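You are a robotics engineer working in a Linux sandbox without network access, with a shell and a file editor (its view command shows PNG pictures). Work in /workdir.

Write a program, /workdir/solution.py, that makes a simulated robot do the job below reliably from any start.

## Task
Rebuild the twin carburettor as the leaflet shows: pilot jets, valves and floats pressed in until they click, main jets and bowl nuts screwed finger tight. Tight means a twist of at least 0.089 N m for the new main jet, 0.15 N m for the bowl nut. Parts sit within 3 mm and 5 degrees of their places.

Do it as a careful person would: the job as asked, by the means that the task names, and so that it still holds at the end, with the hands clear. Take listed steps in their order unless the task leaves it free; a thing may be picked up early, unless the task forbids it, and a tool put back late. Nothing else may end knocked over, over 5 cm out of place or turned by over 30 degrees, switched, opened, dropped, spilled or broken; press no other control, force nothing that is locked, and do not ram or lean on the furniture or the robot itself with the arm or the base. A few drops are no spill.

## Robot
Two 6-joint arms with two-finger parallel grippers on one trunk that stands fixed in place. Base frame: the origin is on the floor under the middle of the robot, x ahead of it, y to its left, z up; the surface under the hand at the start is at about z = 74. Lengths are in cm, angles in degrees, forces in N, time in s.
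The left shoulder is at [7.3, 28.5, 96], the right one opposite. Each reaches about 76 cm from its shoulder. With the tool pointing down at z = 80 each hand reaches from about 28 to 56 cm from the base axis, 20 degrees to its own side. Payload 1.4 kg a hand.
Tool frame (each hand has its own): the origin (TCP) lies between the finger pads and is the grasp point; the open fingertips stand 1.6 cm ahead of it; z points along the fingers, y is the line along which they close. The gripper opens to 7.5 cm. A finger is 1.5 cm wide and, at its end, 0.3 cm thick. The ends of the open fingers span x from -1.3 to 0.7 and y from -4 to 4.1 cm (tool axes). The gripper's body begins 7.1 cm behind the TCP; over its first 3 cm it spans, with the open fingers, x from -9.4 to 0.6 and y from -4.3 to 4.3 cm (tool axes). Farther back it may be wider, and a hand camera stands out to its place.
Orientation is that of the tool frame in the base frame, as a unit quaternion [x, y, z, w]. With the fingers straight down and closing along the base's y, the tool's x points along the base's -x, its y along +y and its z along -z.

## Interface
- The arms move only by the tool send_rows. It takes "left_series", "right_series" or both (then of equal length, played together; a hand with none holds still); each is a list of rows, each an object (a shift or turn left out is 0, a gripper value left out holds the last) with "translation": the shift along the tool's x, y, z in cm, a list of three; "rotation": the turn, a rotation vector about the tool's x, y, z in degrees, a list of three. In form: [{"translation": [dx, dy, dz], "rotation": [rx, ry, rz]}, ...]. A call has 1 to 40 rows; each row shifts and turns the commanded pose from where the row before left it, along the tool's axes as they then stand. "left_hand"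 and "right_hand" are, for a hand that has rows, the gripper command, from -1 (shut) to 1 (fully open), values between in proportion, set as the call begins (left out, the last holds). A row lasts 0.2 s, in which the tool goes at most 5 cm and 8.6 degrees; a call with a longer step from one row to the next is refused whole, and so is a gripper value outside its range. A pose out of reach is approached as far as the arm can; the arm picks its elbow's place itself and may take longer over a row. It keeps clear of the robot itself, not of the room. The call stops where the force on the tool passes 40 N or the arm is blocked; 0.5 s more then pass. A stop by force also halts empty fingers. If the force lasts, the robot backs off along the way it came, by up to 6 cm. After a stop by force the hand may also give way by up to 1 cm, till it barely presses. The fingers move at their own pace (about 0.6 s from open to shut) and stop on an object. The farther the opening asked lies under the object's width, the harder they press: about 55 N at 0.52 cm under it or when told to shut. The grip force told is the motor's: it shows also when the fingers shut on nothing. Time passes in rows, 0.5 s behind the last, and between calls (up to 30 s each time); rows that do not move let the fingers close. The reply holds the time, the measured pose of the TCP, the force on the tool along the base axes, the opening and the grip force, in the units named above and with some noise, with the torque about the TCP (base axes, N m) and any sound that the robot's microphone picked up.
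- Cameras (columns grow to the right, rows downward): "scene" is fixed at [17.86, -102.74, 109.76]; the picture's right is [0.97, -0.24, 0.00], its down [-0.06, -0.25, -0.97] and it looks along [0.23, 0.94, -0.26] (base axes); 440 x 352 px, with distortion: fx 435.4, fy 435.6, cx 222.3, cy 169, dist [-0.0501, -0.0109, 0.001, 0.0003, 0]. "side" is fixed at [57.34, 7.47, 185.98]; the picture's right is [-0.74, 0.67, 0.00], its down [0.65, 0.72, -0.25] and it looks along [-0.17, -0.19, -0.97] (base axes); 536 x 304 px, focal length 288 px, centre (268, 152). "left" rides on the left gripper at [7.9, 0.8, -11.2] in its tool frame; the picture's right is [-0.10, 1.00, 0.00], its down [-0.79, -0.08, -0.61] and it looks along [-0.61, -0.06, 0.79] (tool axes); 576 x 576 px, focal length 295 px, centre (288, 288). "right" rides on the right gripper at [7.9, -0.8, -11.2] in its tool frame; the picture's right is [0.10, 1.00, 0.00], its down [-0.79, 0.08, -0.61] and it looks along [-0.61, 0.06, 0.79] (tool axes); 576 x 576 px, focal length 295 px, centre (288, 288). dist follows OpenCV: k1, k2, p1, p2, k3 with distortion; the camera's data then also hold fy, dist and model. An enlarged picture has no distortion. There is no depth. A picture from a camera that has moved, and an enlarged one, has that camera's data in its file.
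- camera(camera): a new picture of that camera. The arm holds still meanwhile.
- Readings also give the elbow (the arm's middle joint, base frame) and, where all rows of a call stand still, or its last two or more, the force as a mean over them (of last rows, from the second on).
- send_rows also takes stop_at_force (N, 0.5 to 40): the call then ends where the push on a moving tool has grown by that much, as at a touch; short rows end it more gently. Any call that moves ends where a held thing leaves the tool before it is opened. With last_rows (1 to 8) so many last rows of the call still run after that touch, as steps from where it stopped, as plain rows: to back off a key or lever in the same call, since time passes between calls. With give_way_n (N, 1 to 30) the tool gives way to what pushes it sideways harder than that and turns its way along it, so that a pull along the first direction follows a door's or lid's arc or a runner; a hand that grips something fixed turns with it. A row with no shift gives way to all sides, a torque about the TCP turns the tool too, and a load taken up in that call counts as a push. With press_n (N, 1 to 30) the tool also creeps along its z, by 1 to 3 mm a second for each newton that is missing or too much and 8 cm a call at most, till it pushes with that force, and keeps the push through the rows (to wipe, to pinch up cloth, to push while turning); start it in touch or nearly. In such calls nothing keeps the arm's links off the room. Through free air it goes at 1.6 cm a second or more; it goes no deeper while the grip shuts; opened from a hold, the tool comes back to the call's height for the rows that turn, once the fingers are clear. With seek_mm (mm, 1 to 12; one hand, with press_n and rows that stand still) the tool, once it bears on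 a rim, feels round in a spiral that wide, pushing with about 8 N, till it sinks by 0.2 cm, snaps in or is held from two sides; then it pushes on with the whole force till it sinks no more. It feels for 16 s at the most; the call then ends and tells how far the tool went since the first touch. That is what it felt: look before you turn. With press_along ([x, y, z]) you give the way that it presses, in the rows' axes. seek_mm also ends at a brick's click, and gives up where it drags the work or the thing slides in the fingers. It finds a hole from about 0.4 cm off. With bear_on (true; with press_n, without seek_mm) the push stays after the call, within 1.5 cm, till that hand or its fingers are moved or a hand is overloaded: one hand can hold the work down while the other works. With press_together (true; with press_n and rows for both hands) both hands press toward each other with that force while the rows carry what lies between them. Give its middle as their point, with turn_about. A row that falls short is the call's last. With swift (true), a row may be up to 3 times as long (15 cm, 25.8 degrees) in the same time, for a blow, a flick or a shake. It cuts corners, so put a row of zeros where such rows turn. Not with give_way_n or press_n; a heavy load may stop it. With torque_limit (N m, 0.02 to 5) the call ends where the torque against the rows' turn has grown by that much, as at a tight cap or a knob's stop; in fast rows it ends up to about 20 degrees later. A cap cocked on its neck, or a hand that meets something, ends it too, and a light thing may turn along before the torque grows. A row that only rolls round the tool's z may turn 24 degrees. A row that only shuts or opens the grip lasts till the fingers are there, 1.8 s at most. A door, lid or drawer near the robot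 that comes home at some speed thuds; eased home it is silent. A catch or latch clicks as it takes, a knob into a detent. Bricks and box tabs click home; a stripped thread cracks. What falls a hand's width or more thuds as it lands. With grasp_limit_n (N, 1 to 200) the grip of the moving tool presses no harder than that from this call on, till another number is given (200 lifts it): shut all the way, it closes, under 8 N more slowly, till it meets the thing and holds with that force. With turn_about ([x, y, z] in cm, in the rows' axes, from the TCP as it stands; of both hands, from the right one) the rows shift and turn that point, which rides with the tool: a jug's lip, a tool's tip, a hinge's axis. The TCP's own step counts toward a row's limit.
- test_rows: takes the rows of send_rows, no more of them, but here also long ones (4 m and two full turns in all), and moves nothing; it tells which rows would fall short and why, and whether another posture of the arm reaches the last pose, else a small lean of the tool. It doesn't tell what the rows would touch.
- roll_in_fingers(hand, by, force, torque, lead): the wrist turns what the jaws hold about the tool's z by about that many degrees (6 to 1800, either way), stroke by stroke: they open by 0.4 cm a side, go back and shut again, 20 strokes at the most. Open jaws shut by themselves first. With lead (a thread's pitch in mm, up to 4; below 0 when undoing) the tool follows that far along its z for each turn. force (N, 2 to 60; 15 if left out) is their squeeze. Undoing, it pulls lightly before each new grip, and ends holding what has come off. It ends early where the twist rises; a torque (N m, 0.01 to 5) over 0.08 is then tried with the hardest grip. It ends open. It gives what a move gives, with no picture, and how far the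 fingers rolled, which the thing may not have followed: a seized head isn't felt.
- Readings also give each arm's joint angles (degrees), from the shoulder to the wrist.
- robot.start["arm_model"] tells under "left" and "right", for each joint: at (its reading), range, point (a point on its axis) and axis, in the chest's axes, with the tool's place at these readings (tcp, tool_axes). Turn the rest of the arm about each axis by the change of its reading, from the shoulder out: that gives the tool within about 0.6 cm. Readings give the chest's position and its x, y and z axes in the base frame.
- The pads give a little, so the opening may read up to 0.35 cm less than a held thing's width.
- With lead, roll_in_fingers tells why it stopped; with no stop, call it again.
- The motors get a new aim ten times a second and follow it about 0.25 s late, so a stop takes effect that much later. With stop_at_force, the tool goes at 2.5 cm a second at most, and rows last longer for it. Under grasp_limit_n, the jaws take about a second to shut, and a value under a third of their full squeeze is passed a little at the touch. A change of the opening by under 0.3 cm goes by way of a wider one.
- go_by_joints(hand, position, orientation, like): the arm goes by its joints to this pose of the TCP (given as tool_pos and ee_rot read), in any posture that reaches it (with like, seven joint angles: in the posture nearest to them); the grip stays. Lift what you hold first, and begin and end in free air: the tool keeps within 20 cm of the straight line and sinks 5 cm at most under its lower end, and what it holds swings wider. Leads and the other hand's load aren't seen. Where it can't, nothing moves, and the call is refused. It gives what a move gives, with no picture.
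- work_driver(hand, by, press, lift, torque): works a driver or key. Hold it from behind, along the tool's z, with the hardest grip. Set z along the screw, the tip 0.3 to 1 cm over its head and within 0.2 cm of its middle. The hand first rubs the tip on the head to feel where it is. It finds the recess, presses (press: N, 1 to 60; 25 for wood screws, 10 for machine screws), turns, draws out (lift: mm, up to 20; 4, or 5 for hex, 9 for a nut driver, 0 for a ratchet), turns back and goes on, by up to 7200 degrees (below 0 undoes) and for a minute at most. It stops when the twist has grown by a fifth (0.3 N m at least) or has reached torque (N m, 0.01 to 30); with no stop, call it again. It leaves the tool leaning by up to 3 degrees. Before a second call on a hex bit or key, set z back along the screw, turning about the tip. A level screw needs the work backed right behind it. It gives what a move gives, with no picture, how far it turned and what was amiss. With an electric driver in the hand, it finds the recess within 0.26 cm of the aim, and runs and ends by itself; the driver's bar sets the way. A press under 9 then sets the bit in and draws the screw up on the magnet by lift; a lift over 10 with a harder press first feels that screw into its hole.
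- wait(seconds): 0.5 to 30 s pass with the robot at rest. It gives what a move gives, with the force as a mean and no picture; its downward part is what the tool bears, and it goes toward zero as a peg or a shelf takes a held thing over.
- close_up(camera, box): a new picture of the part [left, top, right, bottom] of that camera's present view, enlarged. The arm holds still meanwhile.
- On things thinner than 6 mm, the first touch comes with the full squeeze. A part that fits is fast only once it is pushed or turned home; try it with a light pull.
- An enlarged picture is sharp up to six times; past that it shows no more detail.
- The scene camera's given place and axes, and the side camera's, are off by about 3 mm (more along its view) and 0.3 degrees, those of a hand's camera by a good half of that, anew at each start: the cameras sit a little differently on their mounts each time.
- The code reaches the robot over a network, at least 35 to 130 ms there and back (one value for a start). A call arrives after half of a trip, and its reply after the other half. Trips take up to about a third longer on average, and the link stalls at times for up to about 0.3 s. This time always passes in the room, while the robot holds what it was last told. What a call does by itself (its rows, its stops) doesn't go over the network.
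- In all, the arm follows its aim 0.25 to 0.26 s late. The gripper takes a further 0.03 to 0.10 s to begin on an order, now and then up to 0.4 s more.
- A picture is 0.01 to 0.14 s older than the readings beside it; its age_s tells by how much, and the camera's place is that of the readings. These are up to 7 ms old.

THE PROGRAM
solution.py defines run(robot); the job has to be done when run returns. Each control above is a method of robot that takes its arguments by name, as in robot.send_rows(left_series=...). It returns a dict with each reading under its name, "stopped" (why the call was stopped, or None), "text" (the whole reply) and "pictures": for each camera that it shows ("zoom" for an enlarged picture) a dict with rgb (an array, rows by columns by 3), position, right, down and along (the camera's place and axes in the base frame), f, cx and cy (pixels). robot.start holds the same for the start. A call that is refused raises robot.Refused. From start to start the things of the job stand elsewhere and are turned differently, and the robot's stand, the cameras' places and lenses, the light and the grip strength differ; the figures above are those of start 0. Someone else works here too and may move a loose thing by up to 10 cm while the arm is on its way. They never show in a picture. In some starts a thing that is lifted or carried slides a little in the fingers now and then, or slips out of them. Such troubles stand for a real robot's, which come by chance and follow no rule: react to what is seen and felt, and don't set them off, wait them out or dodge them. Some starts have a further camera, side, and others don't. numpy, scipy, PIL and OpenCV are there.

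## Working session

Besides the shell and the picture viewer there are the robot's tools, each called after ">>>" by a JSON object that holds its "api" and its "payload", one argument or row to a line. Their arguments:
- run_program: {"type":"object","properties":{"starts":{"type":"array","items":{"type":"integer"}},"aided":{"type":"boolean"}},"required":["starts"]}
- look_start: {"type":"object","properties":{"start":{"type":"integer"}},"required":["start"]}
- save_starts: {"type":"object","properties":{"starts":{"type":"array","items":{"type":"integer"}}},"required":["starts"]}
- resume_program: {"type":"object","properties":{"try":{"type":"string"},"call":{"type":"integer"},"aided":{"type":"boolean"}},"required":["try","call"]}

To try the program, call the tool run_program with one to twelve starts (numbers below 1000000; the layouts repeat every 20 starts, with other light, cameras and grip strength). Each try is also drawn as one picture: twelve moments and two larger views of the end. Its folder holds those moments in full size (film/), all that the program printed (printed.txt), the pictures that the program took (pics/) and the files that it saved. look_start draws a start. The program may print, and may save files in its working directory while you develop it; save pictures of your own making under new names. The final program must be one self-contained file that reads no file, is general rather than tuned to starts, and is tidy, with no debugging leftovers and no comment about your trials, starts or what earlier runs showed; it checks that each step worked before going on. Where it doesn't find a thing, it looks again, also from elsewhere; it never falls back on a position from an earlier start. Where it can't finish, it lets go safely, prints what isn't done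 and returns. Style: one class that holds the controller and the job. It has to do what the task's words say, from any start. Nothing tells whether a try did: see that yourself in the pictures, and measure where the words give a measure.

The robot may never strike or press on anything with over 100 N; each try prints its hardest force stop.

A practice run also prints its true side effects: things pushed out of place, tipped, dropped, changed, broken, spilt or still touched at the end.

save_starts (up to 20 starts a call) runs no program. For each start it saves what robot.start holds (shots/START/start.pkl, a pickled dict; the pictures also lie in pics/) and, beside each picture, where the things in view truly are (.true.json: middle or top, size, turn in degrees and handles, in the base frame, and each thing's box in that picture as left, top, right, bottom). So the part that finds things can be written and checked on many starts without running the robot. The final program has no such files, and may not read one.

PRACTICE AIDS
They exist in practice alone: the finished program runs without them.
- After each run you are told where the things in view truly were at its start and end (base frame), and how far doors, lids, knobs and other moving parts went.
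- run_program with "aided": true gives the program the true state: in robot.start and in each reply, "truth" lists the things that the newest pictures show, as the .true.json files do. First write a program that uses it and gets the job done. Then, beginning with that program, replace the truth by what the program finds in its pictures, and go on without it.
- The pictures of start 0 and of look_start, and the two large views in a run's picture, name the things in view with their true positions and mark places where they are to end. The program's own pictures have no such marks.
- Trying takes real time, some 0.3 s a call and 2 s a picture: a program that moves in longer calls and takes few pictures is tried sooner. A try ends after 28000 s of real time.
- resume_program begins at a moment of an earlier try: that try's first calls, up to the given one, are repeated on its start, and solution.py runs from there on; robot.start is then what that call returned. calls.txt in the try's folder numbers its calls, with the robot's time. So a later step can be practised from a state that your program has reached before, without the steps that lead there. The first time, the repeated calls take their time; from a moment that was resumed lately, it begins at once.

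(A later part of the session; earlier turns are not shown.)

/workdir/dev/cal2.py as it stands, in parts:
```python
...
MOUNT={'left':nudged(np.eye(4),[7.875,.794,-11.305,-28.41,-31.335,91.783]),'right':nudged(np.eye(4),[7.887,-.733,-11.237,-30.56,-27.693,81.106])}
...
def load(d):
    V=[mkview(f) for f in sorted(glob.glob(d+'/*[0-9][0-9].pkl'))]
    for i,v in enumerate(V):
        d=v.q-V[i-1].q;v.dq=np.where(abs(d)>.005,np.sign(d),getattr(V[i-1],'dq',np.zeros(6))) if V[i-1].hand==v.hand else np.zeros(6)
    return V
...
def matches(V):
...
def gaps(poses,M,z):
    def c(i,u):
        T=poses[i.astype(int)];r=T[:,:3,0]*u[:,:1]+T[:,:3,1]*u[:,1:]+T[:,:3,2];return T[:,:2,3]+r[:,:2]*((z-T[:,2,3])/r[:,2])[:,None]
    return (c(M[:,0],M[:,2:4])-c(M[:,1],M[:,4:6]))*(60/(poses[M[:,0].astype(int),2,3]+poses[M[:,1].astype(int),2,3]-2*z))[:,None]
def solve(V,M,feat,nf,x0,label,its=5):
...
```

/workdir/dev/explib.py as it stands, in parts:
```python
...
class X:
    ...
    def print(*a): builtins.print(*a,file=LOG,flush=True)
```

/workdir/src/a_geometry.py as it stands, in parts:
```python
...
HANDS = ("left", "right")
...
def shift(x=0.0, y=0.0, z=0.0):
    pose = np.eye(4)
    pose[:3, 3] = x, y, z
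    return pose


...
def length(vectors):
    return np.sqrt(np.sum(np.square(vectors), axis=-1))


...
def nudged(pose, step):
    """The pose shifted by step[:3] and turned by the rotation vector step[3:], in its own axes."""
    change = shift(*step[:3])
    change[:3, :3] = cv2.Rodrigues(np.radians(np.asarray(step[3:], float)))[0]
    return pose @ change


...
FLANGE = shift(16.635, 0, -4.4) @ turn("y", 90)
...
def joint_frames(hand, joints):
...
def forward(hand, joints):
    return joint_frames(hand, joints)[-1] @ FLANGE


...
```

```bash
cd /workdir && cat dev/explib.py dev/meas.py dev/m_carb.py dev/mont.py
```

```text
import numpy as np, time, pickle, math
from scipy.spatial.transform import Rotation as R
from PIL import Image
np.set_printoptions(precision=2,suppress=True,linewidth=160)
DOWN=np.array([[-1,0,0],[0,1,0],[0,0,-1.]])
def ori(yaw=0,pitch=0,roll=0):
    return R.from_euler('z',yaw,degrees=True).as_matrix()@DOWN@R.from_euler('y',-pitch,degrees=True).as_matrix()@R.from_euler('x',roll,degrees=True).as_matrix()
class X:
    def __init__(s,robot):
        s.r=robot; s.last=robot.start
        s.cmd={h:(np.array(robot.start[h+'_tool_pos'],float),R.from_quat(robot.start[h+'_ee_rot']).as_matrix()) for h in('left','right')}
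        s.log=[]
    def pose(s,h): return np.array(s.last[h+'_tool_pos'],float),R.from_quat(s.last[h+'_ee_rot']).as_matrix()
    def go(s,h,p=None,M=None,step=4,rstep=8,grip=None,still=0,frm=None,**kw):
        p0,M0=s.cmd[h] if frm is None else frm
        p=p0 if p is None else np.array(p,float); M=M0 if M is None else M
        rv=R.from_matrix(M0.T@M).as_rotvec(degrees=True)
        n=max(1,int(math.ceil(max(np.linalg.norm(p-p0)/step,np.linalg.norm(rv)/rstep))))
        rows=[];Mi=M0
        for i in range(n):
            rows.append({'translation':(Mi.T@(p-p0)/n).tolist(),'rotation':(rv/n).tolist()})
            Mi=Mi@R.from_rotvec(rv/n,degrees=True).as_matrix()
        rows+=[{'translation':[0,0,0]}]*still
        a={h+'_series':rows}
        if grip is not None: a[h+'_hand']=grip
        s.last=s.r.send_rows(**a,**kw); s.cmd[h]=(p,M)
        q,N=s.pose(h)
        print(h,'cmd',p,'err',q-p,'rot',R.from_matrix(N@M.T).as_rotvec(degrees=True),'F',s.last[h+'_contact_force'],'T',s.last[h+'_ft_torque'],'op',s.last[h+'_opening'],s.last[h+'_gripper_force'],s.last['stopped'],s.last[h+'_joint angles'])
        return s.last
    def pic(s,cam,name=None,box=None):
        r=s.r.camera(camera=cam) if box is None else s.r.close_up(camera=cam,box=[float(b) for b in box])
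        p=list(r['pictures'].values())[0]
        if name:
            Image.fromarray(p['rgb']).save(name+'.png')
            pickle.dump(dict(pic=p,truth=r.get('truth'),read={k:v for k,v in s.last.items() if k not in('pictures',)}),open(name+'.pkl','wb'))
        return p
def proj(p,X):
    d=np.asarray(X,float)-p['position']
    return np.stack([p['cx']+p['f']*(d@p['right'])/(d@p['along']),p['cy']+p['f']*(d@p['down'])/(d@p['along'])],-1)
def boxat(uv,w=96,W=576,H=576):
    x=int(np.clip(uv[0]-w/2,0,W-w));y=int(np.clip(uv[1]-w/2,0,H-w));return [x,y,x+w,y+w]
def rz(a): c,s=np.cos(a),np.sin(a); return np.array([[c,-s,0],[s,c,0],[0,0,1]])
def ry(a): c,s=np.cos(a),np.sin(a); return np.array([[c,0,s],[0,1,0],[-s,0,c]])
def rx(a): c,s=np.cos(a),np.sin(a); return np.array([[1,0,0],[0,c,-s],[0,s,c]])
BASE={'left':np.array([6,30,96.]),'right':np.array([6,-30,96.])}
TOOL=np.array([[0,0,1],[0,1,0],[-1,0,0.]])
def canon(h,j):
    s=-1 if h=='left' else 1
    return np.radians([s*j[0],j[1],j[3]-90,j[4],-s*(j[5]-90),s*j[6]])
def fk(h,q,full=False):
    p=BASE[h].copy();P=[p];M=rz(q[0]);A=[M[:,2]]
    p=p+M@[2,0,0];P.append(p);M=M@ry(q[1]);A.append(M[:,1])
    p=p+M@[0,0,26.4];P.append(p);M=M@ry(q[2]);A.append(M[:,1])
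    p=p+M@[24.5,0,6];P.append(p);M=M@ry(q[3]);A.append(M[:,1])
    p=p+M@[7.4,0,0];P.append(p);M=M@rz(q[4]);A.append(M[:,2])
    P.append(p);M=M@rx(q[5]);A.append(M[:,0])
    p=p+M@[16.635,0,-4.4]
    return (p,M@TOOL,np.array(P),np.array(A)) if full else (p,M@TOOL)
LIM=np.radians([[-148,148],[-88,118],[-74,85],[-88,88],[-88,88],[-118,118]])
def ik(h,p,M):
    W=p+M@[-4.4,0,-16.635]-BASE[h]
    q1=np.arctan2(W[1],W[0]);N=rz(-q1)@M@TOOL.T
    q5=np.arcsin(np.clip(N[1,0],-1,1));ph=np.arctan2(-N[2,0],N[0,0]);q6=np.arctan2(-N[1,2],N[1,1])
    r=np.hypot(W[0],W[1])-2-7.4*np.cos(ph);z=W[2]+7.4*np.sin(ph)
    L1,L2=26.4,np.hypot(24.5,6);c=(r*r+z*z-L1*L1-L2*L2)/(2*L1*L2)
    if abs(c)>1: return None
    e=np.arccos(c);q2=np.arctan2(r,z)-np.arctan2(L2*np.sin(e),L1+L2*np.cos(e));q3=e-np.arctan2(24.5,6)
    return np.array([q1,q2,q3,ph-q2-q3,q5,q6])
def margin(h,p,M):
    q=ik(h,np.array(p,float),M)
    return -99 if q is None else np.degrees(min((q-LIM[:,0]).min(),(LIM[:,1]-q).min()))
import os,builtins
if 'runs' in os.getcwd():
    LOG=open('log.txt','w')
    def print(*a): builtins.print(*a,file=LOG,flush=True)
import sys;sys.path[:0]=['src','dev']
from c_vision import *
from cal2 import mkview,MOUNT
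import pickle,re,glob
POSES=pickle.load(open('dev/poses0.p','rb'))
def gv(name,d='runs/008_start0'):
    v=mkview(f'{d}/{name}.pkl');b=f"{d}/{name.split('_')[0]}.pkl";v.pose=POSES[b];v.cache={};v.screens=[];return v
def draw(v,items,size=576,crop=False):
    P=[outline(s,p,v,[*v.screens,*[(a,b,-.03) for a,b in items if a is not s]],most=1500).pixels for s,p in items];A=np.vstack(P)
    lo,w=np.zeros(2),v.rgb.shape[1]
    if crop and len(A): w=max(np.ptp(A,axis=0))*1.25;lo=(A.min(0)+A.max(0))/2-w/2
    k=size/w;im=cv2.warpAffine(v.rgb,np.array([[k,0,-k*lo[0]],[0,k,-k*lo[1]]]),(size,size),flags=cv2.INTER_CUBIC)
    for pts,c in zip(P,[(255,0,0),(0,255,0),(0,128,255),(255,0,255),(0,255,255)]*9):
        for p in (pts-lo)*k: cv2.circle(im,(int(round(p[0]*8)),int(round(p[1]*8))),7,c,-1,cv2.LINE_AA,3)
    return im[::-1,::-1]
def sheet(ims,cols,out='pics/m.jpg'):
    ims=list(ims);ims+=[ims[0]*0]*(-len(ims)%cols)
    cv2.imwrite(out,np.vstack([np.hstack(ims[i:i+cols]) for i in range(0,len(ims),cols)])[...,::-1],[cv2.IMWRITE_JPEG_QUALITY,92])
def measure(build,par,fixed,views,pose,spread=(.15,.15,.08,.3,.3,.3),reaches=(.12,.08,.06,.04,.03,.02,.02),init=True,psig=.1):
    names=[k for k in par if k not in fixed];par=dict(par);par0=dict(par);S=build(Record(**par))
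    pose=[pose]*len(views) if np.ndim(pose)==2 else pose
    poses=[fit(S,sweep(S,[p],v,.6,.04)[0][1],[v],spread,[.15,.1],prior=p).pose if init else p for v,p in zip(views,pose)]
    n=len(names)
    for reach in reaches:
        pcs=build(Record(**par),True);E0=np.concatenate([loft_edges(p) for p in pcs if p.seen])[:,:2];S=build(Record(**par))
        dE=[(np.concatenate([loft_edges(p) for p in build(Record(**{**par,k:par[k]+1e-4}),True) if p.seen])[:,:2]-E0)/1e-4 for k in names]
        H=np.diag(np.r_[np.full(n,1/psig**2),np.tile(1/np.square(spread),len(views))]);g=-np.diag(H)*np.r_[[par[k]-par0[k] for k in names],np.ravel([offset(a,b) for a,b in zip(pose,poses)])];sh=[]
        for i,(v,T) in enumerate(zip(views,poses)):
            o=outline(S,T,v,v.screens,most=1500);C=inverse(v.pose)@T;l=apply(C,o.points);z=v.f/np.median(l[:,2]);w=max(2.5,reach*z)
            off,st=edges_across(v,o,w);sg=max(1,.45*w);W=st*np.exp(-.5*(off/sg)**2);b=np.arange(len(W)),W.argmax(1);sh.append(W[b].mean())
            pull=(np.c_[o.normals,-(o.normals*l[:,:2]).sum(1)/l[:,2]]*v.f/l[:,2:])@C[:3,:3]
            d=E0[:,1]-E0[:,0];dd=(d*d).sum(1)+1e-12;J=np.zeros((len(l),len(g)))
            for m,p in enumerate(o.points):
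                t=np.clip(((p-E0[:,0])*d).sum(1)/dd,0,1);e=length(E0[:,0]+d*t[:,None]-p).argmin()
                J[m,:n]=[(a[e,0]*(1-t[e])+a[e,1]*t[e])@pull[m] for a in dE]
            J[:,n+6*i:n+6*i+6]=np.c_[pull,np.radians(np.cross(o.points,pull))];A=J.T*W[b]/sg**2;H+=A@J;g+=A@off[b]
        x=np.linalg.solve(H,g)
        for k,d in zip(names,x): par[k]+=d
        poses=[nudged(T,d) for T,d in zip(poses,x[n:].reshape(-1,6))]
    print({k:round(float(v),3) for k,v in par.items()},np.array(sh));print(np.array([offset(a,b) for a,b in zip(pose,poses)]))
    return build(Record(**par)),poses,par
def builder(spacing):
    def deco(f): return lambda p,raw=False: f(p) if raw else make_shape(f(p),spacing)
    return deco
def side(v,origin,w,z0,z1,k=100,normal=None):
    """picture redrawn on the upright plane through origin, with a grid"""
    n=v.pose[:3,3]-origin if normal is None else np.array(normal,float);n[2]=0;u=unit(np.cross(UP,n))
    a,z=np.meshgrid(np.arange(-w,w,1/k),np.arange(z1,z0,-1/k));im=cv2.remap(v.rgb,project(v,origin+a[...,None]*u+z[...,None]*UP).astype(np.float32),None,cv2.INTER_CUBIC)
    return grid(im,-w,z1,k)
def top(v,T,hx,hy,k=100):
    x,y=np.meshgrid(np.arange(-hx,hx,1/k),np.arange(hy,-hy,-1/k));im=cv2.remap(v.rgb,project(v,apply(T,np.dstack([x,y,x*0]))).astype(np.float32),None,cv2.INTER_CUBIC)
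    return grid(im,-hx,hy,k)
def grid(im,x0,y1,k):
    o=im.copy()
    for g in range(-20,21):
        x=int(round((g-x0)*k));y=int(round((y1-g)*k));cv2.line(o,(x,0),(x,9999),(0,255,255));cv2.line(o,(0,y),(9999,y),(0,255,255))
    im=cv2.addWeighted(o,.4,im,.6,0)
    for g in range(-20,21): cv2.putText(im,str(g),(int((g-x0)*k)+2,12),0,.4,(255,0,0));cv2.putText(im,str(g),(0,int((y1-g)*k)-2),0,.4,(255,0,0))
    return im
import sys;sys.path[:0]=['src','dev']
from meas import *
C=shift(48.5,-12.5,74)@turn('z',-84)
@builder(.1)
def chamber(p):
    P=[loft([rounded(p.ox,p.oy,p.orad,p.bot),rounded(p.ox,p.oy,p.orad,0),rounded(p.ix,p.iy,p.irad,0),rounded(p.ix,p.iy,p.irad,p.fl)]),
       lathe([(p.tr,p.fl),(p.tr,p.tz-p.tc),(p.tr-p.tc,p.tz),(p.tm,p.tz),(p.tb,p.tz-p.td)]),
       lathe([(p.pr,p.fl),(p.pr,p.pz),(p.pm,p.pz),(p.pb,p.pz-p.pd)],shift(0,p.py)),
       lathe([(p.vr,p.fl),(p.vr,p.vz),(p.vm,p.vz),(p.vb,p.vz-p.vd)],shift(0,p.vy))]
    P[0].solid=False
    for s in(-1,1):
        P+=[block(sorted((s*2.6,s*3.3)),(-3.3,3.3),(-1,0),seen=False),block((-2.4,2.4),sorted((s*3.5,s*4.2)),(-1,0),seen=False)]
        P+=[lathe([(p.dr,p.lz),(p.dr,p.dz-p.dc),(p.dt,p.dz)],shift(0,s*p.dy)),lathe([(p.lr,p.lb),(p.lr,p.lz-.05),(p.lr-.05,p.lz)],shift(0,s*p.dy))]
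        P+=[block((s*p.fx-p.fw,s*p.fx+p.fw),(p.fy-p.fh,p.fy+p.fh),(p.fl,p.fz))]
        for t in(-1,1): P+=[block((s*p.fx-p.fw,s*p.fx+p.fw),sorted((p.fy+t*p.fh,p.fy+t*(p.fh-.04))),(p.fz,p.ft))]
    return P
par=dict(ox=3.3,oy=4.2,orad=.95,bot=-1.1,ix=2.6,iy=3.5,irad=.5,fl=-.9,tr=.65,tz=1.6,tc=.06,tm=.52,tb=.42,td=.1,pr=.52,pz=.6,pm=.38,pb=.28,pd=.1,py=-1.85,vr=.7,vz=0,vm=.54,vb=.44,vd=.1,vy=1.75,dr=.25,lz=-.05,dz=1.15,dc=.2,dt=.1,dy=4.8,lr=.65,lb=-.9,fx=.95,fw=.18,fy=3.0,fh=.36,fz=.85,ft=1.4)
V=[gv(f'right{n}_{k}') for k in('chR','chRz','chL') for n in range(50,55)]
P=[C@shift(5.35 if 'chR' in v.name else -5.5,.8,10.7) for v in V]
S,P,par=measure(chamber,par,[],V,P,reaches=(.15,.12,.1,.08,.06,.04,.03,.03))
print(np.array([offset(C,p) for p in P]))
pickle.dump((S,P),open('/tmp/ch.p','wb'))
sheet([draw(V[i],[(S,P[i])],600) for i in (1,2,4,7,8,12)],3)
import sys
from PIL import Image, ImageDraw
def mont(out,files,cols,size,rot=0):
    ims=[Image.open(f).convert('RGB').rotate(rot) for f in files]
    w=size;h=int(size*ims[0].height/ims[0].width)
    rows=(len(ims)+cols-1)//cols
    M=Image.new('RGB',(cols*w,rows*h))
    for i,im in enumerate(ims):
        im=im.resize((w,h),Image.LANCZOS); ImageDraw.Draw(im).text((3,3),files[i].split('/')[-1][:-4],fill=(255,255,0))
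        M.paste(im,(i%cols*w,i//cols*h))
    M.save(out,quality=90)
if __name__=='__main__':
    mont(sys.argv[1],sys.argv[5:],int(sys.argv[2]),int(sys.argv[3]),int(sys.argv[4]))
```

```bash
cd /workdir && cat dev/cal2.py dev/cal3.py; ls runs/008_start0 | grep png | tr '\n' ' '; cat shots/0/pics/*scene*.true.json | head -50
```

```text
import sys,glob,pickle;sys.path[:0]=['src','dev']
from a_geometry import *
import explib
np.set_printoptions(precision=3,suppress=True,linewidth=170)
MOUNT={'left':nudged(np.eye(4),[7.875,.794,-11.305,-28.41,-31.335,91.783]),'right':nudged(np.eye(4),[7.887,-.733,-11.237,-30.56,-27.693,81.106])}
def mkview(f):
    d=pickle.load(open(f,'rb'));p=d['pic'];h='left' if 'left' in f.split('/')[-1] else 'right'
    v=Record(name=f,hand=h,rgb=p['rgb'],f=p['f'],centre=np.array([p['cx'],p['cy']])-.5,pose=camera_pose(p),read=d['read'],truth=d['truth'])
    v.q=backward(h,v.pose@inverse(MOUNT[h]));v.g=weight_torques(v.q);v.opening=d['read'][h+'_opening'];return v
def load(d):
    V=[mkview(f) for f in sorted(glob.glob(d+'/*[0-9][0-9].pkl'))]
    for i,v in enumerate(V):
        d=v.q-V[i-1].q;v.dq=np.where(abs(d)>.005,np.sign(d),getattr(V[i-1],'dq',np.zeros(6))) if V[i-1].hand==v.hand else np.zeros(6)
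    return V
CELL=.08;CORNER=(15,-70);SIZE=(700,1700)
def matches(V):
    m=np.full((576,576),255,np.uint8);m[225:,50:540]=0
    for v in V:
        g=cv2.cvtColor(v.rgb,cv2.COLOR_RGB2GRAY).astype(np.float32)
        o=np.log(from_above(v,g,74,CORNER,SIZE,CELL)+10);k=from_above(v,m,74,CORNER,SIZE,CELL)
        yy,xx=np.mgrid[:SIZE[1],:SIZE[0]];k[np.hypot(xx*CELL+CORNER[0]-v.pose[0,3],yy*CELL+CORNER[1]-v.pose[1,3])>1.3*(v.pose[2,3]-74)]=0
        v.o=np.clip(128+500*(cv2.GaussianBlur(o,(0,0),1.2)-cv2.GaussianBlur(o,(0,0),5)),0,255).astype(np.uint8);v.k=cv2.erode(k,np.ones((45,45),np.uint8))>250
        v.k&=cv2.dilate((abs(v.o.astype(int)-128)>70).astype(np.uint8),np.ones((31,31),np.uint8))==0
    out=[]
    for i,a in enumerate(V):
        for j,b in enumerate(V[:i]):
            ys,xs=np.nonzero((a.k&b.k)[::30,::30])
            if len(xs)<8: continue
            P=np.float32(np.c_[xs,ys]*30);Q,st,er=cv2.calcOpticalFlowPyrLK(a.o,b.o,P,None,winSize=(31,31),maxLevel=1)
            nc=np.array([cv2.matchTemplate(cv2.getRectSubPix(a.o,(31,31),tuple(p)),cv2.getRectSubPix(b.o,(31,31),tuple(np.clip(q,0,[690,1690]).astype(float))),cv2.TM_CCOEFF_NORMED)[0,0] for p,q in zip(P,Q)])
            ok=(st.ravel()>0)&(nc>.85)
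            if ok.sum()<5: continue
            w=lambda P:np.c_[P*CELL+CORNER,np.full(len(P),74.)]
            out+=[(i,j,*u,*t) for u,t in zip((project(a,w(P[ok]))-a.centre)/a.f,(project(b,w(Q[ok]))-b.centre)/b.f)]
    return np.array(out)
def gaps(poses,M,z):
    def c(i,u):
        T=poses[i.astype(int)];r=T[:,:3,0]*u[:,:1]+T[:,:3,1]*u[:,1:]+T[:,:3,2];return T[:,:2,3]+r[:,:2]*((z-T[:,2,3])/r[:,2])[:,None]
    return (c(M[:,0],M[:,2:4])-c(M[:,1],M[:,4:6]))*(60/(poses[M[:,0].astype(int),2,3]+poses[M[:,1].astype(int),2,3]-2*z))[:,None]
def solve(V,M,feat,nf,x0,label,its=5):
    F=[feat(v) for v in V]
    def poses(x):
        y=dict(zip(HANDS,x[3:].reshape(2,-1)));G=shift(40,0,74)@nudged(np.eye(4),[0,0,x[0],x[1],x[2],0])@shift(-40,0,-74)
        return np.array([G@nudged(forward(v.hand,v.q+np.radians((y[v.hand][6:].reshape(nf,6)*f).sum(0)))@shift(*MOUNT[v.hand][:3,3]),y[v.hand][:6])@shift(*-MOUNT[v.hand][:3,3])@MOUNT[v.hand] for v,f in zip(V,F)])
    x=np.zeros((2,nf+1,6));x[:,1]=x0;x=np.r_[0,0,0,x.ravel()];pw=np.r_[1,1,1,np.tile(np.r_[[30.]*6,[.05]*6,[1]*6*(nf-1)],2)]*.01
    for it in range(its):
        e=gaps(poses(x),M,74);w=np.repeat(1/np.sqrt(1+(length(e)/(2*np.median(length(e))))**2),2)
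        J=np.array([(gaps(poses(x+d*1e-3),M,74)-e).ravel()*w/1e-3 for d in np.eye(len(x))]).T
        x-=np.linalg.solve(J.T@J+np.diag(pw)*20,J.T@(e.ravel()*w)+pw*x*20)
    print(label,len(M),'median gap mm',np.median(length(e))*10,'z,tilt',x[:3]);print(x[3:].reshape(2,-1,6).transpose(1,0,2).reshape(-1,12))
    return poses(x),x
if __name__=='__main__':
    s=sys.argv[1];V=load('runs/005_start'+s)+(load('runs/008_start0') if s=='0' else [])
    x0={'0':[[-0.36,0.71,-0.33,-1.27,1.41,5.16],[1.54,0.47,-0.02,-1.85,-3.21,0.53]],'13':[[.87,.57,.46,1.92,-1.31,5.33],[1.3,.55,-.05,.84,-1.82,.41]]}[s]
    for v in V: v.pose=forward(v.hand,v.q+np.radians(x0[v.hand=='right']))@MOUNT[v.hand]
    one=np.ones(6)
    for rep in range(2):
        M=matches(V);P,x=solve(V,M,lambda v:one[None],1,x0,'off')
        for v,p in zip(V,P): v.pose=p
    M=matches(V);pickle.dump(M,open(f'/tmp/M{s}.p','wb'))
    P,x=solve(V,M,lambda v:np.array([one,v.g,v.dq]),3,x0,'off g dir')
    P,x=solve(V,M,lambda v:np.array([one,v.g,v.dq,np.tanh(v.g/.15)*[0,1,0,1,1,0],v.q]),5,x0,'off g dir tanh q')
    pickle.dump({v.name:p for v,p in zip(V,P)},open(f'dev/poses{s}.p','wb'))
import sys;sys.path[:0]=['src','dev']
from cal2 import *
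import scipy.sparse as sp
s=sys.argv[1];V=load('runs/005_start'+s)+(load('runs/008_start0') if s=='0' else [])
D=pickle.load(open(f'dev/poses{s}.p','rb'));P=np.array([D[v.name] for v in V]);P0=P.copy();n=len(V)
for rep in range(2):
  for v,p in zip(V,P): v.pose=p
  M=matches(V)
  for it in range(8):
    e=gaps(P,M,74);w=1/np.sqrt(1+(length(e)/(1.5*np.median(length(e))))**2)
    J=sp.csr_matrix((2*len(M),6*n))
    for k in range(6):
        Pk=np.array([nudged(p,np.eye(6)[k]*1e-3) for p in P])
        for side in (0,1):
            M2=M.copy();M2[:,side]+=n
            d=(gaps(np.r_[P,Pk],M2,74)-e)*w[:,None]/1e-3
            J=J+sp.csr_matrix((d.ravel(),(np.arange(2*len(M)),np.repeat(M[:,side].astype(int)*6+k,2))),shape=J.shape)
    pw=np.tile([.1,.1,.1,.03,.03,.03],n);x=np.array([offset(a,b) for a,b in zip(P0,P)]).ravel()
    dx=-np.linalg.solve((J.T@J).toarray()+np.diag(pw),J.T@(e*w[:,None]).ravel()+pw*x);P=np.array([nudged(p,d) for p,d in zip(P,dx.reshape(-1,6))])
  print('free median mm',np.median(length(e))*10)
cnt=np.bincount(M[:,:2].astype(int).ravel(),minlength=n)
x=np.array([offset(a,b) for a,b in zip(P0,P)]);print(x[cnt>100].std(0))
pickle.dump({v.name:p for v,p in zip(V,P)},open(f'dev/free{s}.p','wb'))
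import cv2
im=np.full((440,1500,3),255,np.uint8)
for r,h in enumerate(HANDS):
    I=[i for i,v in enumerate(V) if v.hand==h and cnt[i]>100]
    dq=np.degrees([backward(h,P[i]@inverse(MOUNT[h]))-backward(h,P0[i]@inverse(MOUNT[h])) for i in I]);q=np.degrees([V[i].q for i in I]);print(h,len(I),dq.std(0), (P[I,:3,3]-P0[I,:3,3]).std(0))
    for k in range(6):
        # periodogram
        best=[]
        for fr in np.arange(1,40,.5):
            A=np.c_[np.sin(np.radians(q[:,k])*fr),np.cos(np.radians(q[:,k])*fr),np.ones(len(q))];c,*_=np.linalg.lstsq(A,dq[:,k],rcond=None);best.append((round(float((dq[:,k]-A@c).std()),3),float(fr)))
        print(k,sorted(best)[:2],end=';')
    print()
film.png left69.png left69_nut.png left70.png left70_nut.png left71.png left71_hand.png left71_tip.png left73.png left73_hand.png left73_tip.png left75.png left75_hand.png left75_tip.png left77.png left77_hand.png left77_tip.png left79.png left79_hand.png left79_tip.png left81.png left81_hand.png left81_tip.png right50.png right50_chL.png right50_chR.png right50_chRz.png right51.png right51_chL.png right51_chR.png right51_chRz.png right52.png right52_chL.png right52_chR.png right52_chRz.png right53.png right53_chL.png right53_chR.png right53_chRz.png right54.png right54_chL.png right54_chR.png right54_chRz.png right55.png right55_tube.png right56.png right56_tube.png right57.png right57_main.png right58.png right58_main.png right59.png right59_main.png right60.png right60_pilot.png right61.png right61_pilot.png right62.png right62_pilot.png right63.png right63_valve.png right64.png right64_valve.png right65.png right65_valve.png right66.png right66_bowl.png right67.png right67_gasket.png right67_nut.png right68.png right68_gasket.png right68_nut.png right72.png right72_own.png right74.png right74_own.png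 right76.png right76_own.png right78.png right78_own.png right80.png right80_own.png right82.png right82_own.png {"time_s": 0.0, "things": [{"name": "twin carburettor", "centre": [48.5, -12.5, 80.2], "size": [22.4, 12.4, 12.4], "yaw": -84.0, "tilt": 0, "foot_top_z": [74.0, 86.4], "box": [217, 151, 303, 231]}, {"name": "emulsion tube", "centre": [34.5, -1.5, 75.6], "size": [1.1, 1.1, 3.2], "yaw": 40.0, "tilt": 0, "foot_top_z": [74.0, 77.2], "box": [188, 187, 192, 201]}, {"name": "bowl gasket", "centre": [52.8, 9.0, 75.9], "size": [6.6, 10.4, 0.2], "yaw": -90.0, "tilt": 0, "foot_top_z": [75.8, 76.0]}, {"name": "carburettor bowl", "centre": [52.8, 19.0, 76.5], "size": [6.6, 10.4, 3.5], "yaw": -90.0, "tilt": 0, "foot_top_z": [74.8, 78.3], "box": [221, 160, 234, 172]}, {"name": "emulsion tube", "centre": [42.3, -45.9, 76.4], "size": [1.1, 1.1, 3.2], "yaw": -88.0, "tilt": 0, "foot_top_z": [74.8, 78.0], "box": [285, 261, 292, 282]}, {"name": "bowl gasket", "centre": [51.5, -41.1, 75.9], "size": [6.6, 10.4, 0.2], "yaw": -89.0, "tilt": 0, "foot_top_z": [75.8, 76.0], "box": [298, 244, 358, 267]}, {"name": "carburettor bowl", "centre": [51.3, -31.1, 76.5], "size": [6.6, 10.4, 3.5], "yaw": -89.0, "tilt": 0, "foot_top_z": [74.8, 78.3], "box": [276, 217, 328, 247]}, {"name": "new main jet", "centre": [37.2, 16.2, 77.5], "size": [1.0, 0.9, 1.5], "yaw": -90.0, "tilt": 0, "foot_top_z": [76.8, 78.3]}, {"name": "new pilot jet", "centre": [44.2, 25.9, 75.1], "size": [0.8, 0.8, 2.2], "yaw": 86.0, "tilt": 0, "foot_top_z": [74.0, 76.2]}, {"name": "float valve", "centre": [33.0, 2.1, 74.9], "size": [1.0, 1.0, 1.7], "yaw": -16.0, "tilt": 0, "foot_top_z": [74.0, 75.7], "box": [180, 190, 184, 196]}, {"name": "carburettor float", "centre": [53.0, 32.1, 75.2], "size": [4.7, 5.9, 2.4], "yaw": 165.0,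 "tilt": 0, "foot_top_z": [74.0, 76.3], "box": [221, 154, 235, 165]}, {"name": "bowl nut", "centre": [31.1, 23.2, 75.9], "size": [2.5, 2.5, 3.9], "yaw": -47.0, "tilt": 0, "foot_top_z": [74.0, 77.9], "box": [161, 161, 169, 176]}, {"name": "new main jet", "centre": [35.7, -34.2, 77.5], "size": [1.0, 0.9, 1.5], "yaw": -89.0, "tilt": 0, "foot_top_z": [76.8, 78.3], "box": [226, 235, 232, 242]}, {"name": "new pilot jet", "centre": [32.8, -49.2, 75.1], "size": [0.8, 0.8, 2.2], "yaw": 151.0, "tilt": 0, "foot_top_z": [74.0, 76.2], "box": [233, 291, 238, 306]}, {"name": "float valve", "centre": [31.0, -31.7, 74.9], "size": [1.0, 1.0, 1.7], "yaw": -65.0, "tilt": 0, "foot_top_z": [74.0, 75.7], "box": [197, 246, 203, 255]}, {"name": "carburettor float", "centre": [33.9, -10.6, 75.2], "size": [4.7, 5.9, 2.4], "yaw": -166.0, "tilt": 0, "foot_top_z": [74.0, 76.3], "box": [180, 199, 207, 217]}]}
```

View /workdir/start0/pics/000_side.png

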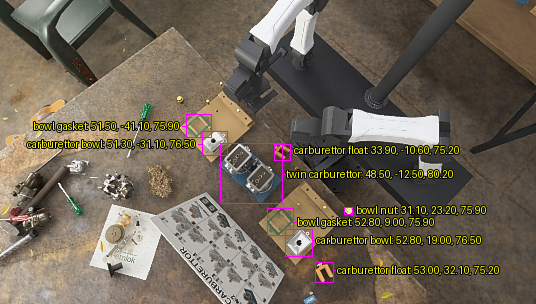

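```bash
cd /workdir && python dev/mont.py pics/m.jpg 4 400 180 runs/008_start0/right5[0-4].png runs/008_start0/right55_tube.png runs/008_start0/right56_tube.png runs/008_start0/right5[789]_main.png runs/008_start0/right6[02]_pilot.png runs/008_start0/right6[35]_valve.png runs/008_start0/right61_pilot.png runs/008_start0/right66_bowl.png
```

```text
(no output)
```

View /workdir/pics/m.jpg

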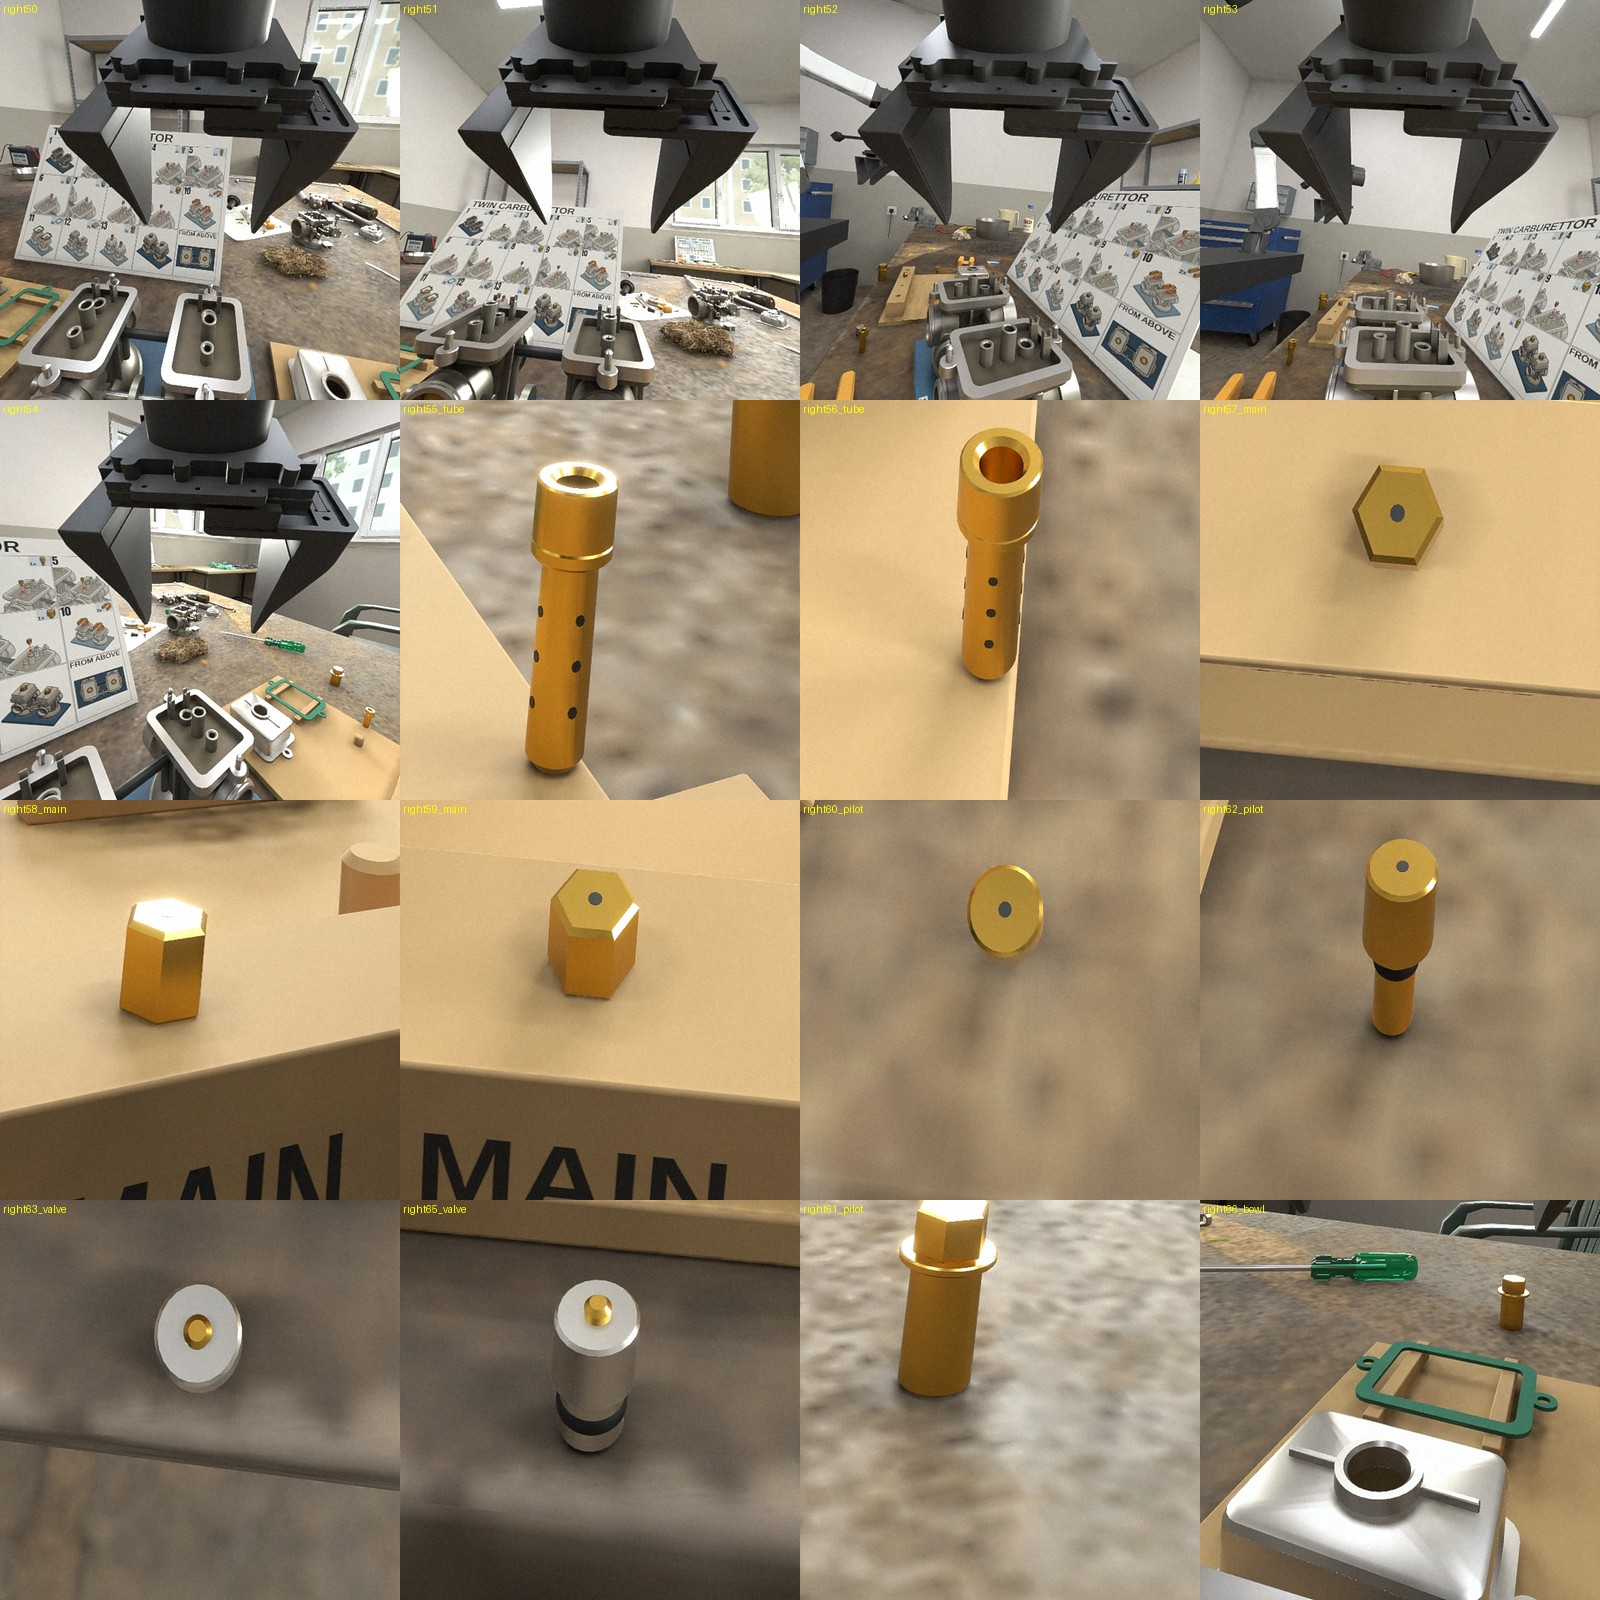

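```bash
cd /workdir && export OMP_NUM_THREADS=1 OPENBLAS_NUM_THREADS=1 && cat > dev/cal4.py <<'EOF'
import sys;sys.path[:0]=['src','dev']
from cal2 import *
import a_geometry as A
DATA={}
for s in('0','13'):
    V=load('runs/005_start'+s)+(load('runs/008_start0') if s=='0' else [])
    D=pickle.load(open(f'dev/poses{s}.p','rb'))
    for v in V: v.pose=D[v.name]
    try: M=pickle.load(open(f'/tmp/M{s}.p','rb'))
    except Exception: M=matches(V);pickle.dump(M,open(f'/tmp/M{s}.p','wb'))
    for v in V: v.rgb=v.o=v.k=None
    DATA[s]=V,M[::max(1,len(M)//12000)]
X0={'0':[[-0.36,0.71,-0.33,-1.27,1.41,5.16],[1.54,0.47,-0.02,-1.85,-3.21,0.53]],'13':[[.87,.57,.46,1.92,-1.31,5.33],[1.3,.55,-.05,.84,-1.82,.41]]}
def run(s,label,feats,gfree=0,links=0):
    V,M=DATA[s];F=[np.array([np.eye(6)[j]*f(v,j) for j,f in feats]) for v in V];nf=len(feats)
    def poses(x):
        y=dict(zip(HANDS,x[3:].reshape(2,-1)));G=shift(40,0,74)@nudged(np.eye(4),[0,0,x[0],x[1],x[2],0])@shift(-40,0,-74);out=[]
        for v,f in zip(V,F):
            p=y[v.hand];fr=joint_frames(v.hand,v.q+np.radians(p[6:12]+p[12:12+nf]@f));T=fr[-1]@FLANGE
            if links: T[:3,3]+=fr[1][:3,2]*p[-3]+fr[2][:3,0]*p[-2]+fr[3][:3,0]*p[-1]
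            out.append(G@nudged(T@shift(*MOUNT[v.hand][:3,3]),p[:6])@shift(*-MOUNT[v.hand][:3,3])@MOUNT[v.hand])
        return np.array(out)
    x=np.zeros((2,12+nf+3*links));x[:,6:12]=X0[s];x=np.r_[0,0,0,x.ravel()];pw=np.r_[[1 if gfree else 1e8]*3,np.tile(np.r_[[30.]*6,[.05]*6,[1]*(nf+3*links)],2)]*.05
    for it in range(6):
        e=gaps(poses(x),M,74);w=np.repeat(1/np.sqrt(1+(length(e)/(2*np.median(length(e))))**2),2)
        J=np.array([(gaps(poses(x+d*1e-3),M,74)-e).ravel()*w/1e-3 for d in np.eye(len(x))]).T
        x-=np.linalg.solve(J.T@J+np.diag(pw),J.T@(e.ravel()*w)+pw*x)
    print(s,label,'gap mm %.3f'%(np.median(length(e))*10),x[:3]);print(x[3:].reshape(2,-1).round(2));return poses(x)
g=lambda v,j:v.g[j];d=lambda v,j:v.dq[j];t=lambda v,j:np.tanh(v.g[j]/.15)
np.set_printoptions(linewidth=220)
for s in DATA:
    base=[(0,d),(1,g),(2,g),(3,g),(4,g),(1,t),(3,t),(4,t)]
    P=run(s,'fixed',base)
    pickle.dump({v.name:p for v,p in zip(DATA[s][0],P)},open(f'dev/poses{s}.p','wb'))
    run(s,'free',base,1);run(s,'links',base,0,1)
    run(s,'sincos',base+[(j,f) for j in range(6) for f in(lambda v,j:np.sin(v.q[j]),lambda v,j:np.cos(v.q[j])-1)])
EOF
time python dev/cal4.py
```

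```text
0 fixed gap mm 0.712 [0. 0. 0.]
[[-0.01 -0.05 -0.26  0.03 -0.1   0.02 -0.39  0.32 -0.15 -1.57  1.4   5.33 -0.11 -0.01  0.   -0.01 -1.05  0.02  0.18  0.25]
 [ 0.05 -0.01 -0.51 -0.03 -0.03  0.    1.55 -0.34  0.33 -1.85 -3.3   0.3  -0.1   0.03 -0.05  0.1  -0.3  -0.02  0.1   0.15]]
0 free gap mm 0.696 [ 0.268  0.028 -0.13 ]
[[ 0.01 -0.03 -0.14  0.06 -0.1   0.02 -0.38  0.6  -0.25 -1.67  1.4   5.33 -0.11 -0.02  0.01  0.07 -1.03  0.03  0.19  0.3 ]
 [ 0.07 -0.01 -0.39 -0.02 -0.04  0.    1.48 -0.11  0.2  -1.97 -3.28  0.31 -0.1   0.02 -0.03  0.14 -0.11 -0.01  0.11  0.16]]
0 links gap mm 0.671 [ 0.  0. -0.]
[[ 0.05 -0.04 -0.36  0.03 -0.15  0.02 -0.32 -1.38  0.72 -1.37  1.4   5.33 -0.11  0.08 -0.04  0.38 -1.17 -0.07  0.15  0.23  0.34  0.17  0.7 ]
 [ 0.1  -0.02 -0.07 -0.05 -0.05  0.    1.5  -0.3   0.1  -1.67 -3.3   0.31 -0.1   0.03 -0.03  0.02  0.41 -0.01  0.09  0.17  0.1   0.14 -0.47]]
0 sincos gap mm 0.683 [ 0.  0. -0.]
[[ 0.04 -0.03 -0.25  0.04 -0.12  0.02 -0.29 -1.3   0.19 -2.74  1.4   5.36 -0.11  0.24 -0.09  0.55 -0.29 -0.06  0.11  0.24  0.21 -0.3  -0.9   0.2   0.92  0.    0.9  -0.7   0.5   0.63 -0.04  0.09]
 [ 0.11 -0.02 -0.24 -0.04 -0.06  0.    1.43  0.78 -1.7  -0.59 -3.32  0.32 -0.1  -0.18  0.15  0.    0.61  0.04  0.08  0.01  0.06 -0.07  1.92 -0.04  0.15  0.01 -0.11  0.33 -0.26 -1.49 -0.01  0.01]]
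13 fixed gap mm 0.581 [-0. -0. -0.]
[[ 0.21  0.   -0.36 -0.18 -0.19  0.01  0.73  0.14  0.34  1.96 -1.19  5.35 -0.1   0.02  0.02  0.01 -0.89  0.01  0.18  0.3 ]
 [-0.01  0.05 -0.33  0.12  0.2  -0.01  1.29 -0.28  0.28  0.5  -1.85  0.38 -0.11  0.04  0.05 -0.08 -1.64 -0.01  0.14  0.33]]
13 free gap mm 0.523 [ 0.227  0.07  -0.531]
[[ 0.25  0.04 -0.31 -0.12 -0.23  0.    0.74  0.85  0.11  2.05 -1.19  5.34 -0.11 -0.01 -0.01  0.11 -0.33  0.04  0.16  0.23]
 [-0.02  0.   -0.3   0.05  0.22  0.    1.27  0.23  0.17  0.47 -1.87  0.39 -0.11  0.03  0.03 -0.04 -0.75  0.01  0.14  0.21]]
13 links gap mm 0.564 [-0.  0. -0.]
[[ 0.22 -0.   -0.45 -0.19 -0.19  0.01  0.71 -0.28  0.5   2.09 -1.19  5.35 -0.1   0.05 -0.    0.14 -1.07 -0.01  0.18  0.29  0.11  0.06  0.26]
 [-0.01  0.03 -0.53  0.1   0.19 -0.01  1.26 -0.54  0.51  0.49 -1.87  0.37 -0.11  0.05  0.03  0.02 -1.84 -0.03  0.13  0.29  0.05 -0.01  0.33]]
13 sincos gap mm 0.538 [-0. -0. -0.]
[[ 0.17 -0.01 -0.34 -0.2  -0.16  0.01  0.87 -0.4   0.07  1.39 -1.2   5.38 -0.1   0.04  0.11  0.24 -0.61 -0.02  0.17  0.41  0.05  0.26  0.68  0.01  0.45 -0.13  0.24 -0.5   0.54  0.06  0.07  0.03]
 [-0.    0.05 -0.42  0.14  0.22 -0.01  1.31 -0.89  0.7  -0.13 -1.81  0.33 -0.11  0.14 -0.01  0.03 -1.33 -0.04  0.13  0.29  0.09  0.2  -0.59  0.11  0.17 -0.19  0.45 -0.05  0.18  0.93 -0.01 -0.17]]
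real	0m20.030s
user	0m18.422s
sys	0m0.570s
```

```bash
cd /workdir && export OMP_NUM_THREADS=1 OPENBLAS_NUM_THREADS=1 && cat > dev/cal5.py <<'EOF'
exec(open('dev/cal4.py').read().split('def run')[0])
GX,GY=np.arange(15,76,5.),np.arange(-70,71,10.)
def weights(p):
    wx=np.maximum(0,1-abs(p[:,:1]-GX)/5);wy=np.maximum(0,1-abs(p[:,1:2]-GY)/10);return (wx[:,:,None]*wy[:,None]).reshape(len(p),-1)
def rays(P,i,u):
    T=P[i.astype(int)];r=T[:,:3,0]*u[:,:1]+T[:,:3,1]*u[:,1:]+T[:,:3,2];return T[:,:3,3],r/r[:,2:]
def run(s,label,feats):
    V,M=DATA[s];F=[np.array([np.eye(6)[j]*f(v,j) for j,f in feats]).reshape(-1,6) for v in V];nf=len(feats)
    def poses(x):
        y=dict(zip(HANDS,x.reshape(2,-1)));out=[]
        for v,f in zip(V,F):
            p=y[v.hand];T=forward(v.hand,v.q+np.radians(p[6:12]+p[12:12+nf]@f))
            out.append(nudged(T@shift(*MOUNT[v.hand][:3,3]),p[:6])@shift(*-MOUNT[v.hand][:3,3])@MOUNT[v.hand])
        return np.array(out)
    x=np.zeros((2,12+nf));x[:,6:12]=X0[s];x=x.ravel();o,r=rays(poses(x),M[:,0],M[:,2:4]);W=weights(o+r*(74-o[:,2:]));h=np.zeros(W.shape[1])
    pw=np.r_[np.tile(np.r_[[30.]*6,[.05]*6,[1]*nf],2),h+2]*.02
    for it in range(8):
        z=74+W@h;P=poses(x);e=gaps(P,M,z);w=np.repeat(1/np.sqrt(1+(length(e)/(2*np.median(length(e))))**2),2)
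        J=np.array([(gaps(poses(x+d*1e-3),M,z)-e).ravel()*w/1e-3 for d in np.eye(len(x))]).T
        J=np.c_[J,((gaps(P,M,z+1e-3)-e).ravel()*w/1e-3)[:,None]*np.repeat(W,2,0)]
        d=np.linalg.solve(J.T@J+np.diag(pw),J.T@(e.ravel()*w)+pw*np.r_[x,h]);x-=d[:len(x)];h-=d[len(x):]
    print(s,label,'gap mm %.3f'%(np.median(length(e))*10));print(x.reshape(2,-1).round(2))
    if label=='base':
        for a,b in zip(h.reshape(len(GX),-1),W.sum(0).reshape(len(GX),-1)):print(' '.join('%5.2f'%c if n>15 else '     ' for c,n in zip(a,b)))
    return poses(x)
g=lambda v,j:v.g[j];d=lambda v,j:v.dq[j];t=lambda v,j:np.tanh(v.g[j]/.15)
np.set_printoptions(linewidth=220)
for s in DATA:
    base=[(0,d),(1,g),(2,g),(3,g),(4,g),(1,t),(3,t),(4,t)]
    P=run(s,'base',base);pickle.dump({v.name:p for v,p in zip(DATA[s][0],P)},open(f'dev/poses{s}.p','wb'))
    run(s,'none',[]);run(s,'dirs',base+[(j,d) for j in range(1,6)])
EOF
time python dev/cal5.py
```

```text
0 base gap mm 0.607
[[-0.04 -0.05 -0.26  0.02 -0.02  0.02 -0.37  0.64 -0.13 -1.73  1.4   5.33 -0.11 -0.01  0.   -0.02 -1.04  0.03  0.16  0.26]
 [ 0.06 -0.   -0.4  -0.01 -0.03  0.    1.48 -0.03  0.18 -1.98 -3.28  0.31 -0.1   0.02 -0.03  0.14 -0.07 -0.    0.1   0.14]]
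                                                                                         
                                                                                         
                                                                                         
                              -0.24 -0.18                                                
      -0.21 -0.24       -0.26 -0.26 -0.31 -0.15             -0.20 -0.01                  
      -0.22 -0.26  0.62 -0.26 -0.29 -0.30 -0.45  0.45  0.25 -0.25 -0.30                  
      -0.23 -0.28 -0.27       -0.31 -0.35 -0.59  0.69  0.55 -0.25 -0.32                  
      -0.31 -0.34  0.00                   -0.68  0.86 -0.10 -0.32 -0.35                  
            -0.31  0.78                   -0.62  0.40             -0.32                  
            -0.44 -0.33 -0.42 -0.30       -0.59 -0.79       -0.36                        
                  -0.37 -0.40 -0.26       -0.73 -0.54       -0.40                        
                  -0.19 -0.42 -0.56                                                      
                                                                                         
0 none gap mm 1.084
[[-0.04 -0.14 -0.35 -0.15 -0.02  0.04 -0.25  0.36 -0.05 -1.48  1.36  5.32]
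 [-0.02  0.   -0.68 -0.    0.14  0.    1.74  0.36 -0.13 -1.97 -3.43  0.41]]
0 dirs gap mm 0.576
[[-0.06 -0.03 -0.21  0.06  0.01  0.01 -0.37  0.61 -0.1  -1.71  1.38  5.34 -0.11 -0.01 -0.01  0.02 -0.83  0.03  0.16  0.23  0.01 -0.   -0.03 -0.02 -0.01]
 [ 0.08 -0.01 -0.37 -0.04 -0.05  0.    1.44 -0.04  0.05 -2.01 -3.27  0.28 -0.1   0.02  0.    0.11  0.52 -0.    0.11 -0.   -0.01 -0.   -0.01 -0.04 -0.02]]
13 base gap mm 0.494
[[ 0.19  0.01 -0.41 -0.16 -0.13  0.01  0.7   0.99  0.09  1.95 -1.19  5.34 -0.11 -0.01 -0.01  0.03 -0.62  0.05  0.17  0.24]
 [-0.04  0.   -0.26  0.05  0.24  0.    1.21  0.2   0.13  0.47 -1.86  0.38 -0.11  0.03  0.05 -0.04 -0.75  0.01  0.14  0.22]]
                                                                                         
                  -0.03        0.19 -0.05 -0.17 -0.11                                    
            -0.08 -0.10  0.77  0.06 -0.08  0.23 -0.17                                    
             0.02 -0.19  0.99 -0.13 -0.17 -0.19 -0.41  0.86  0.73 -0.04 -0.09            
            -0.17 -0.11  1.11  0.16 -0.24 -0.23  0.00  0.76  0.59 -0.19 -0.04            
            -0.06 -0.36  1.41  1.10                    0.75  0.58 -0.17 -0.26            
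            -0.20 -0.33  0.25 -0.25 -0.41                         -0.32                  
            -0.42 -0.26 -0.27 -0.33 -0.36                   -0.39 -0.42 -0.34            
                  -0.28 -0.34 -0.39 -0.46                   -0.41 -0.43                  
                  -0.43 -0.52 -0.47 -0.58                                                
                                    -0.49                                                
                                                                                         
                                                                                         
13 none gap mm 0.955
[[ 0.08 -0.03 -0.55 -0.23  0.1   0.02  0.85  0.87  0.45  1.67 -1.17  5.32]
 [-0.05  0.   -0.35  0.05  0.33  0.    1.14  0.48  0.38  0.4  -1.91  0.46]]
13 dirs gap mm 0.485
[[ 0.21  0.03 -0.38 -0.13 -0.13  0.    0.7   1.1  -0.    1.96 -1.2   5.33 -0.11 -0.01 -0.01  0.04 -0.18  0.05  0.17  0.14 -0.    0.   -0.   -0.02 -0.02]
 [-0.04  0.01 -0.25  0.05  0.23  0.    1.17  0.17  0.13  0.45 -1.87  0.39 -0.11  0.03  0.05 -0.02 -0.85  0.01  0.14  0.24 -0.   -0.01 -0.   -0.01 -0.01]]
real	0m17.560s
user	0m16.338s
sys	0m0.786s
```

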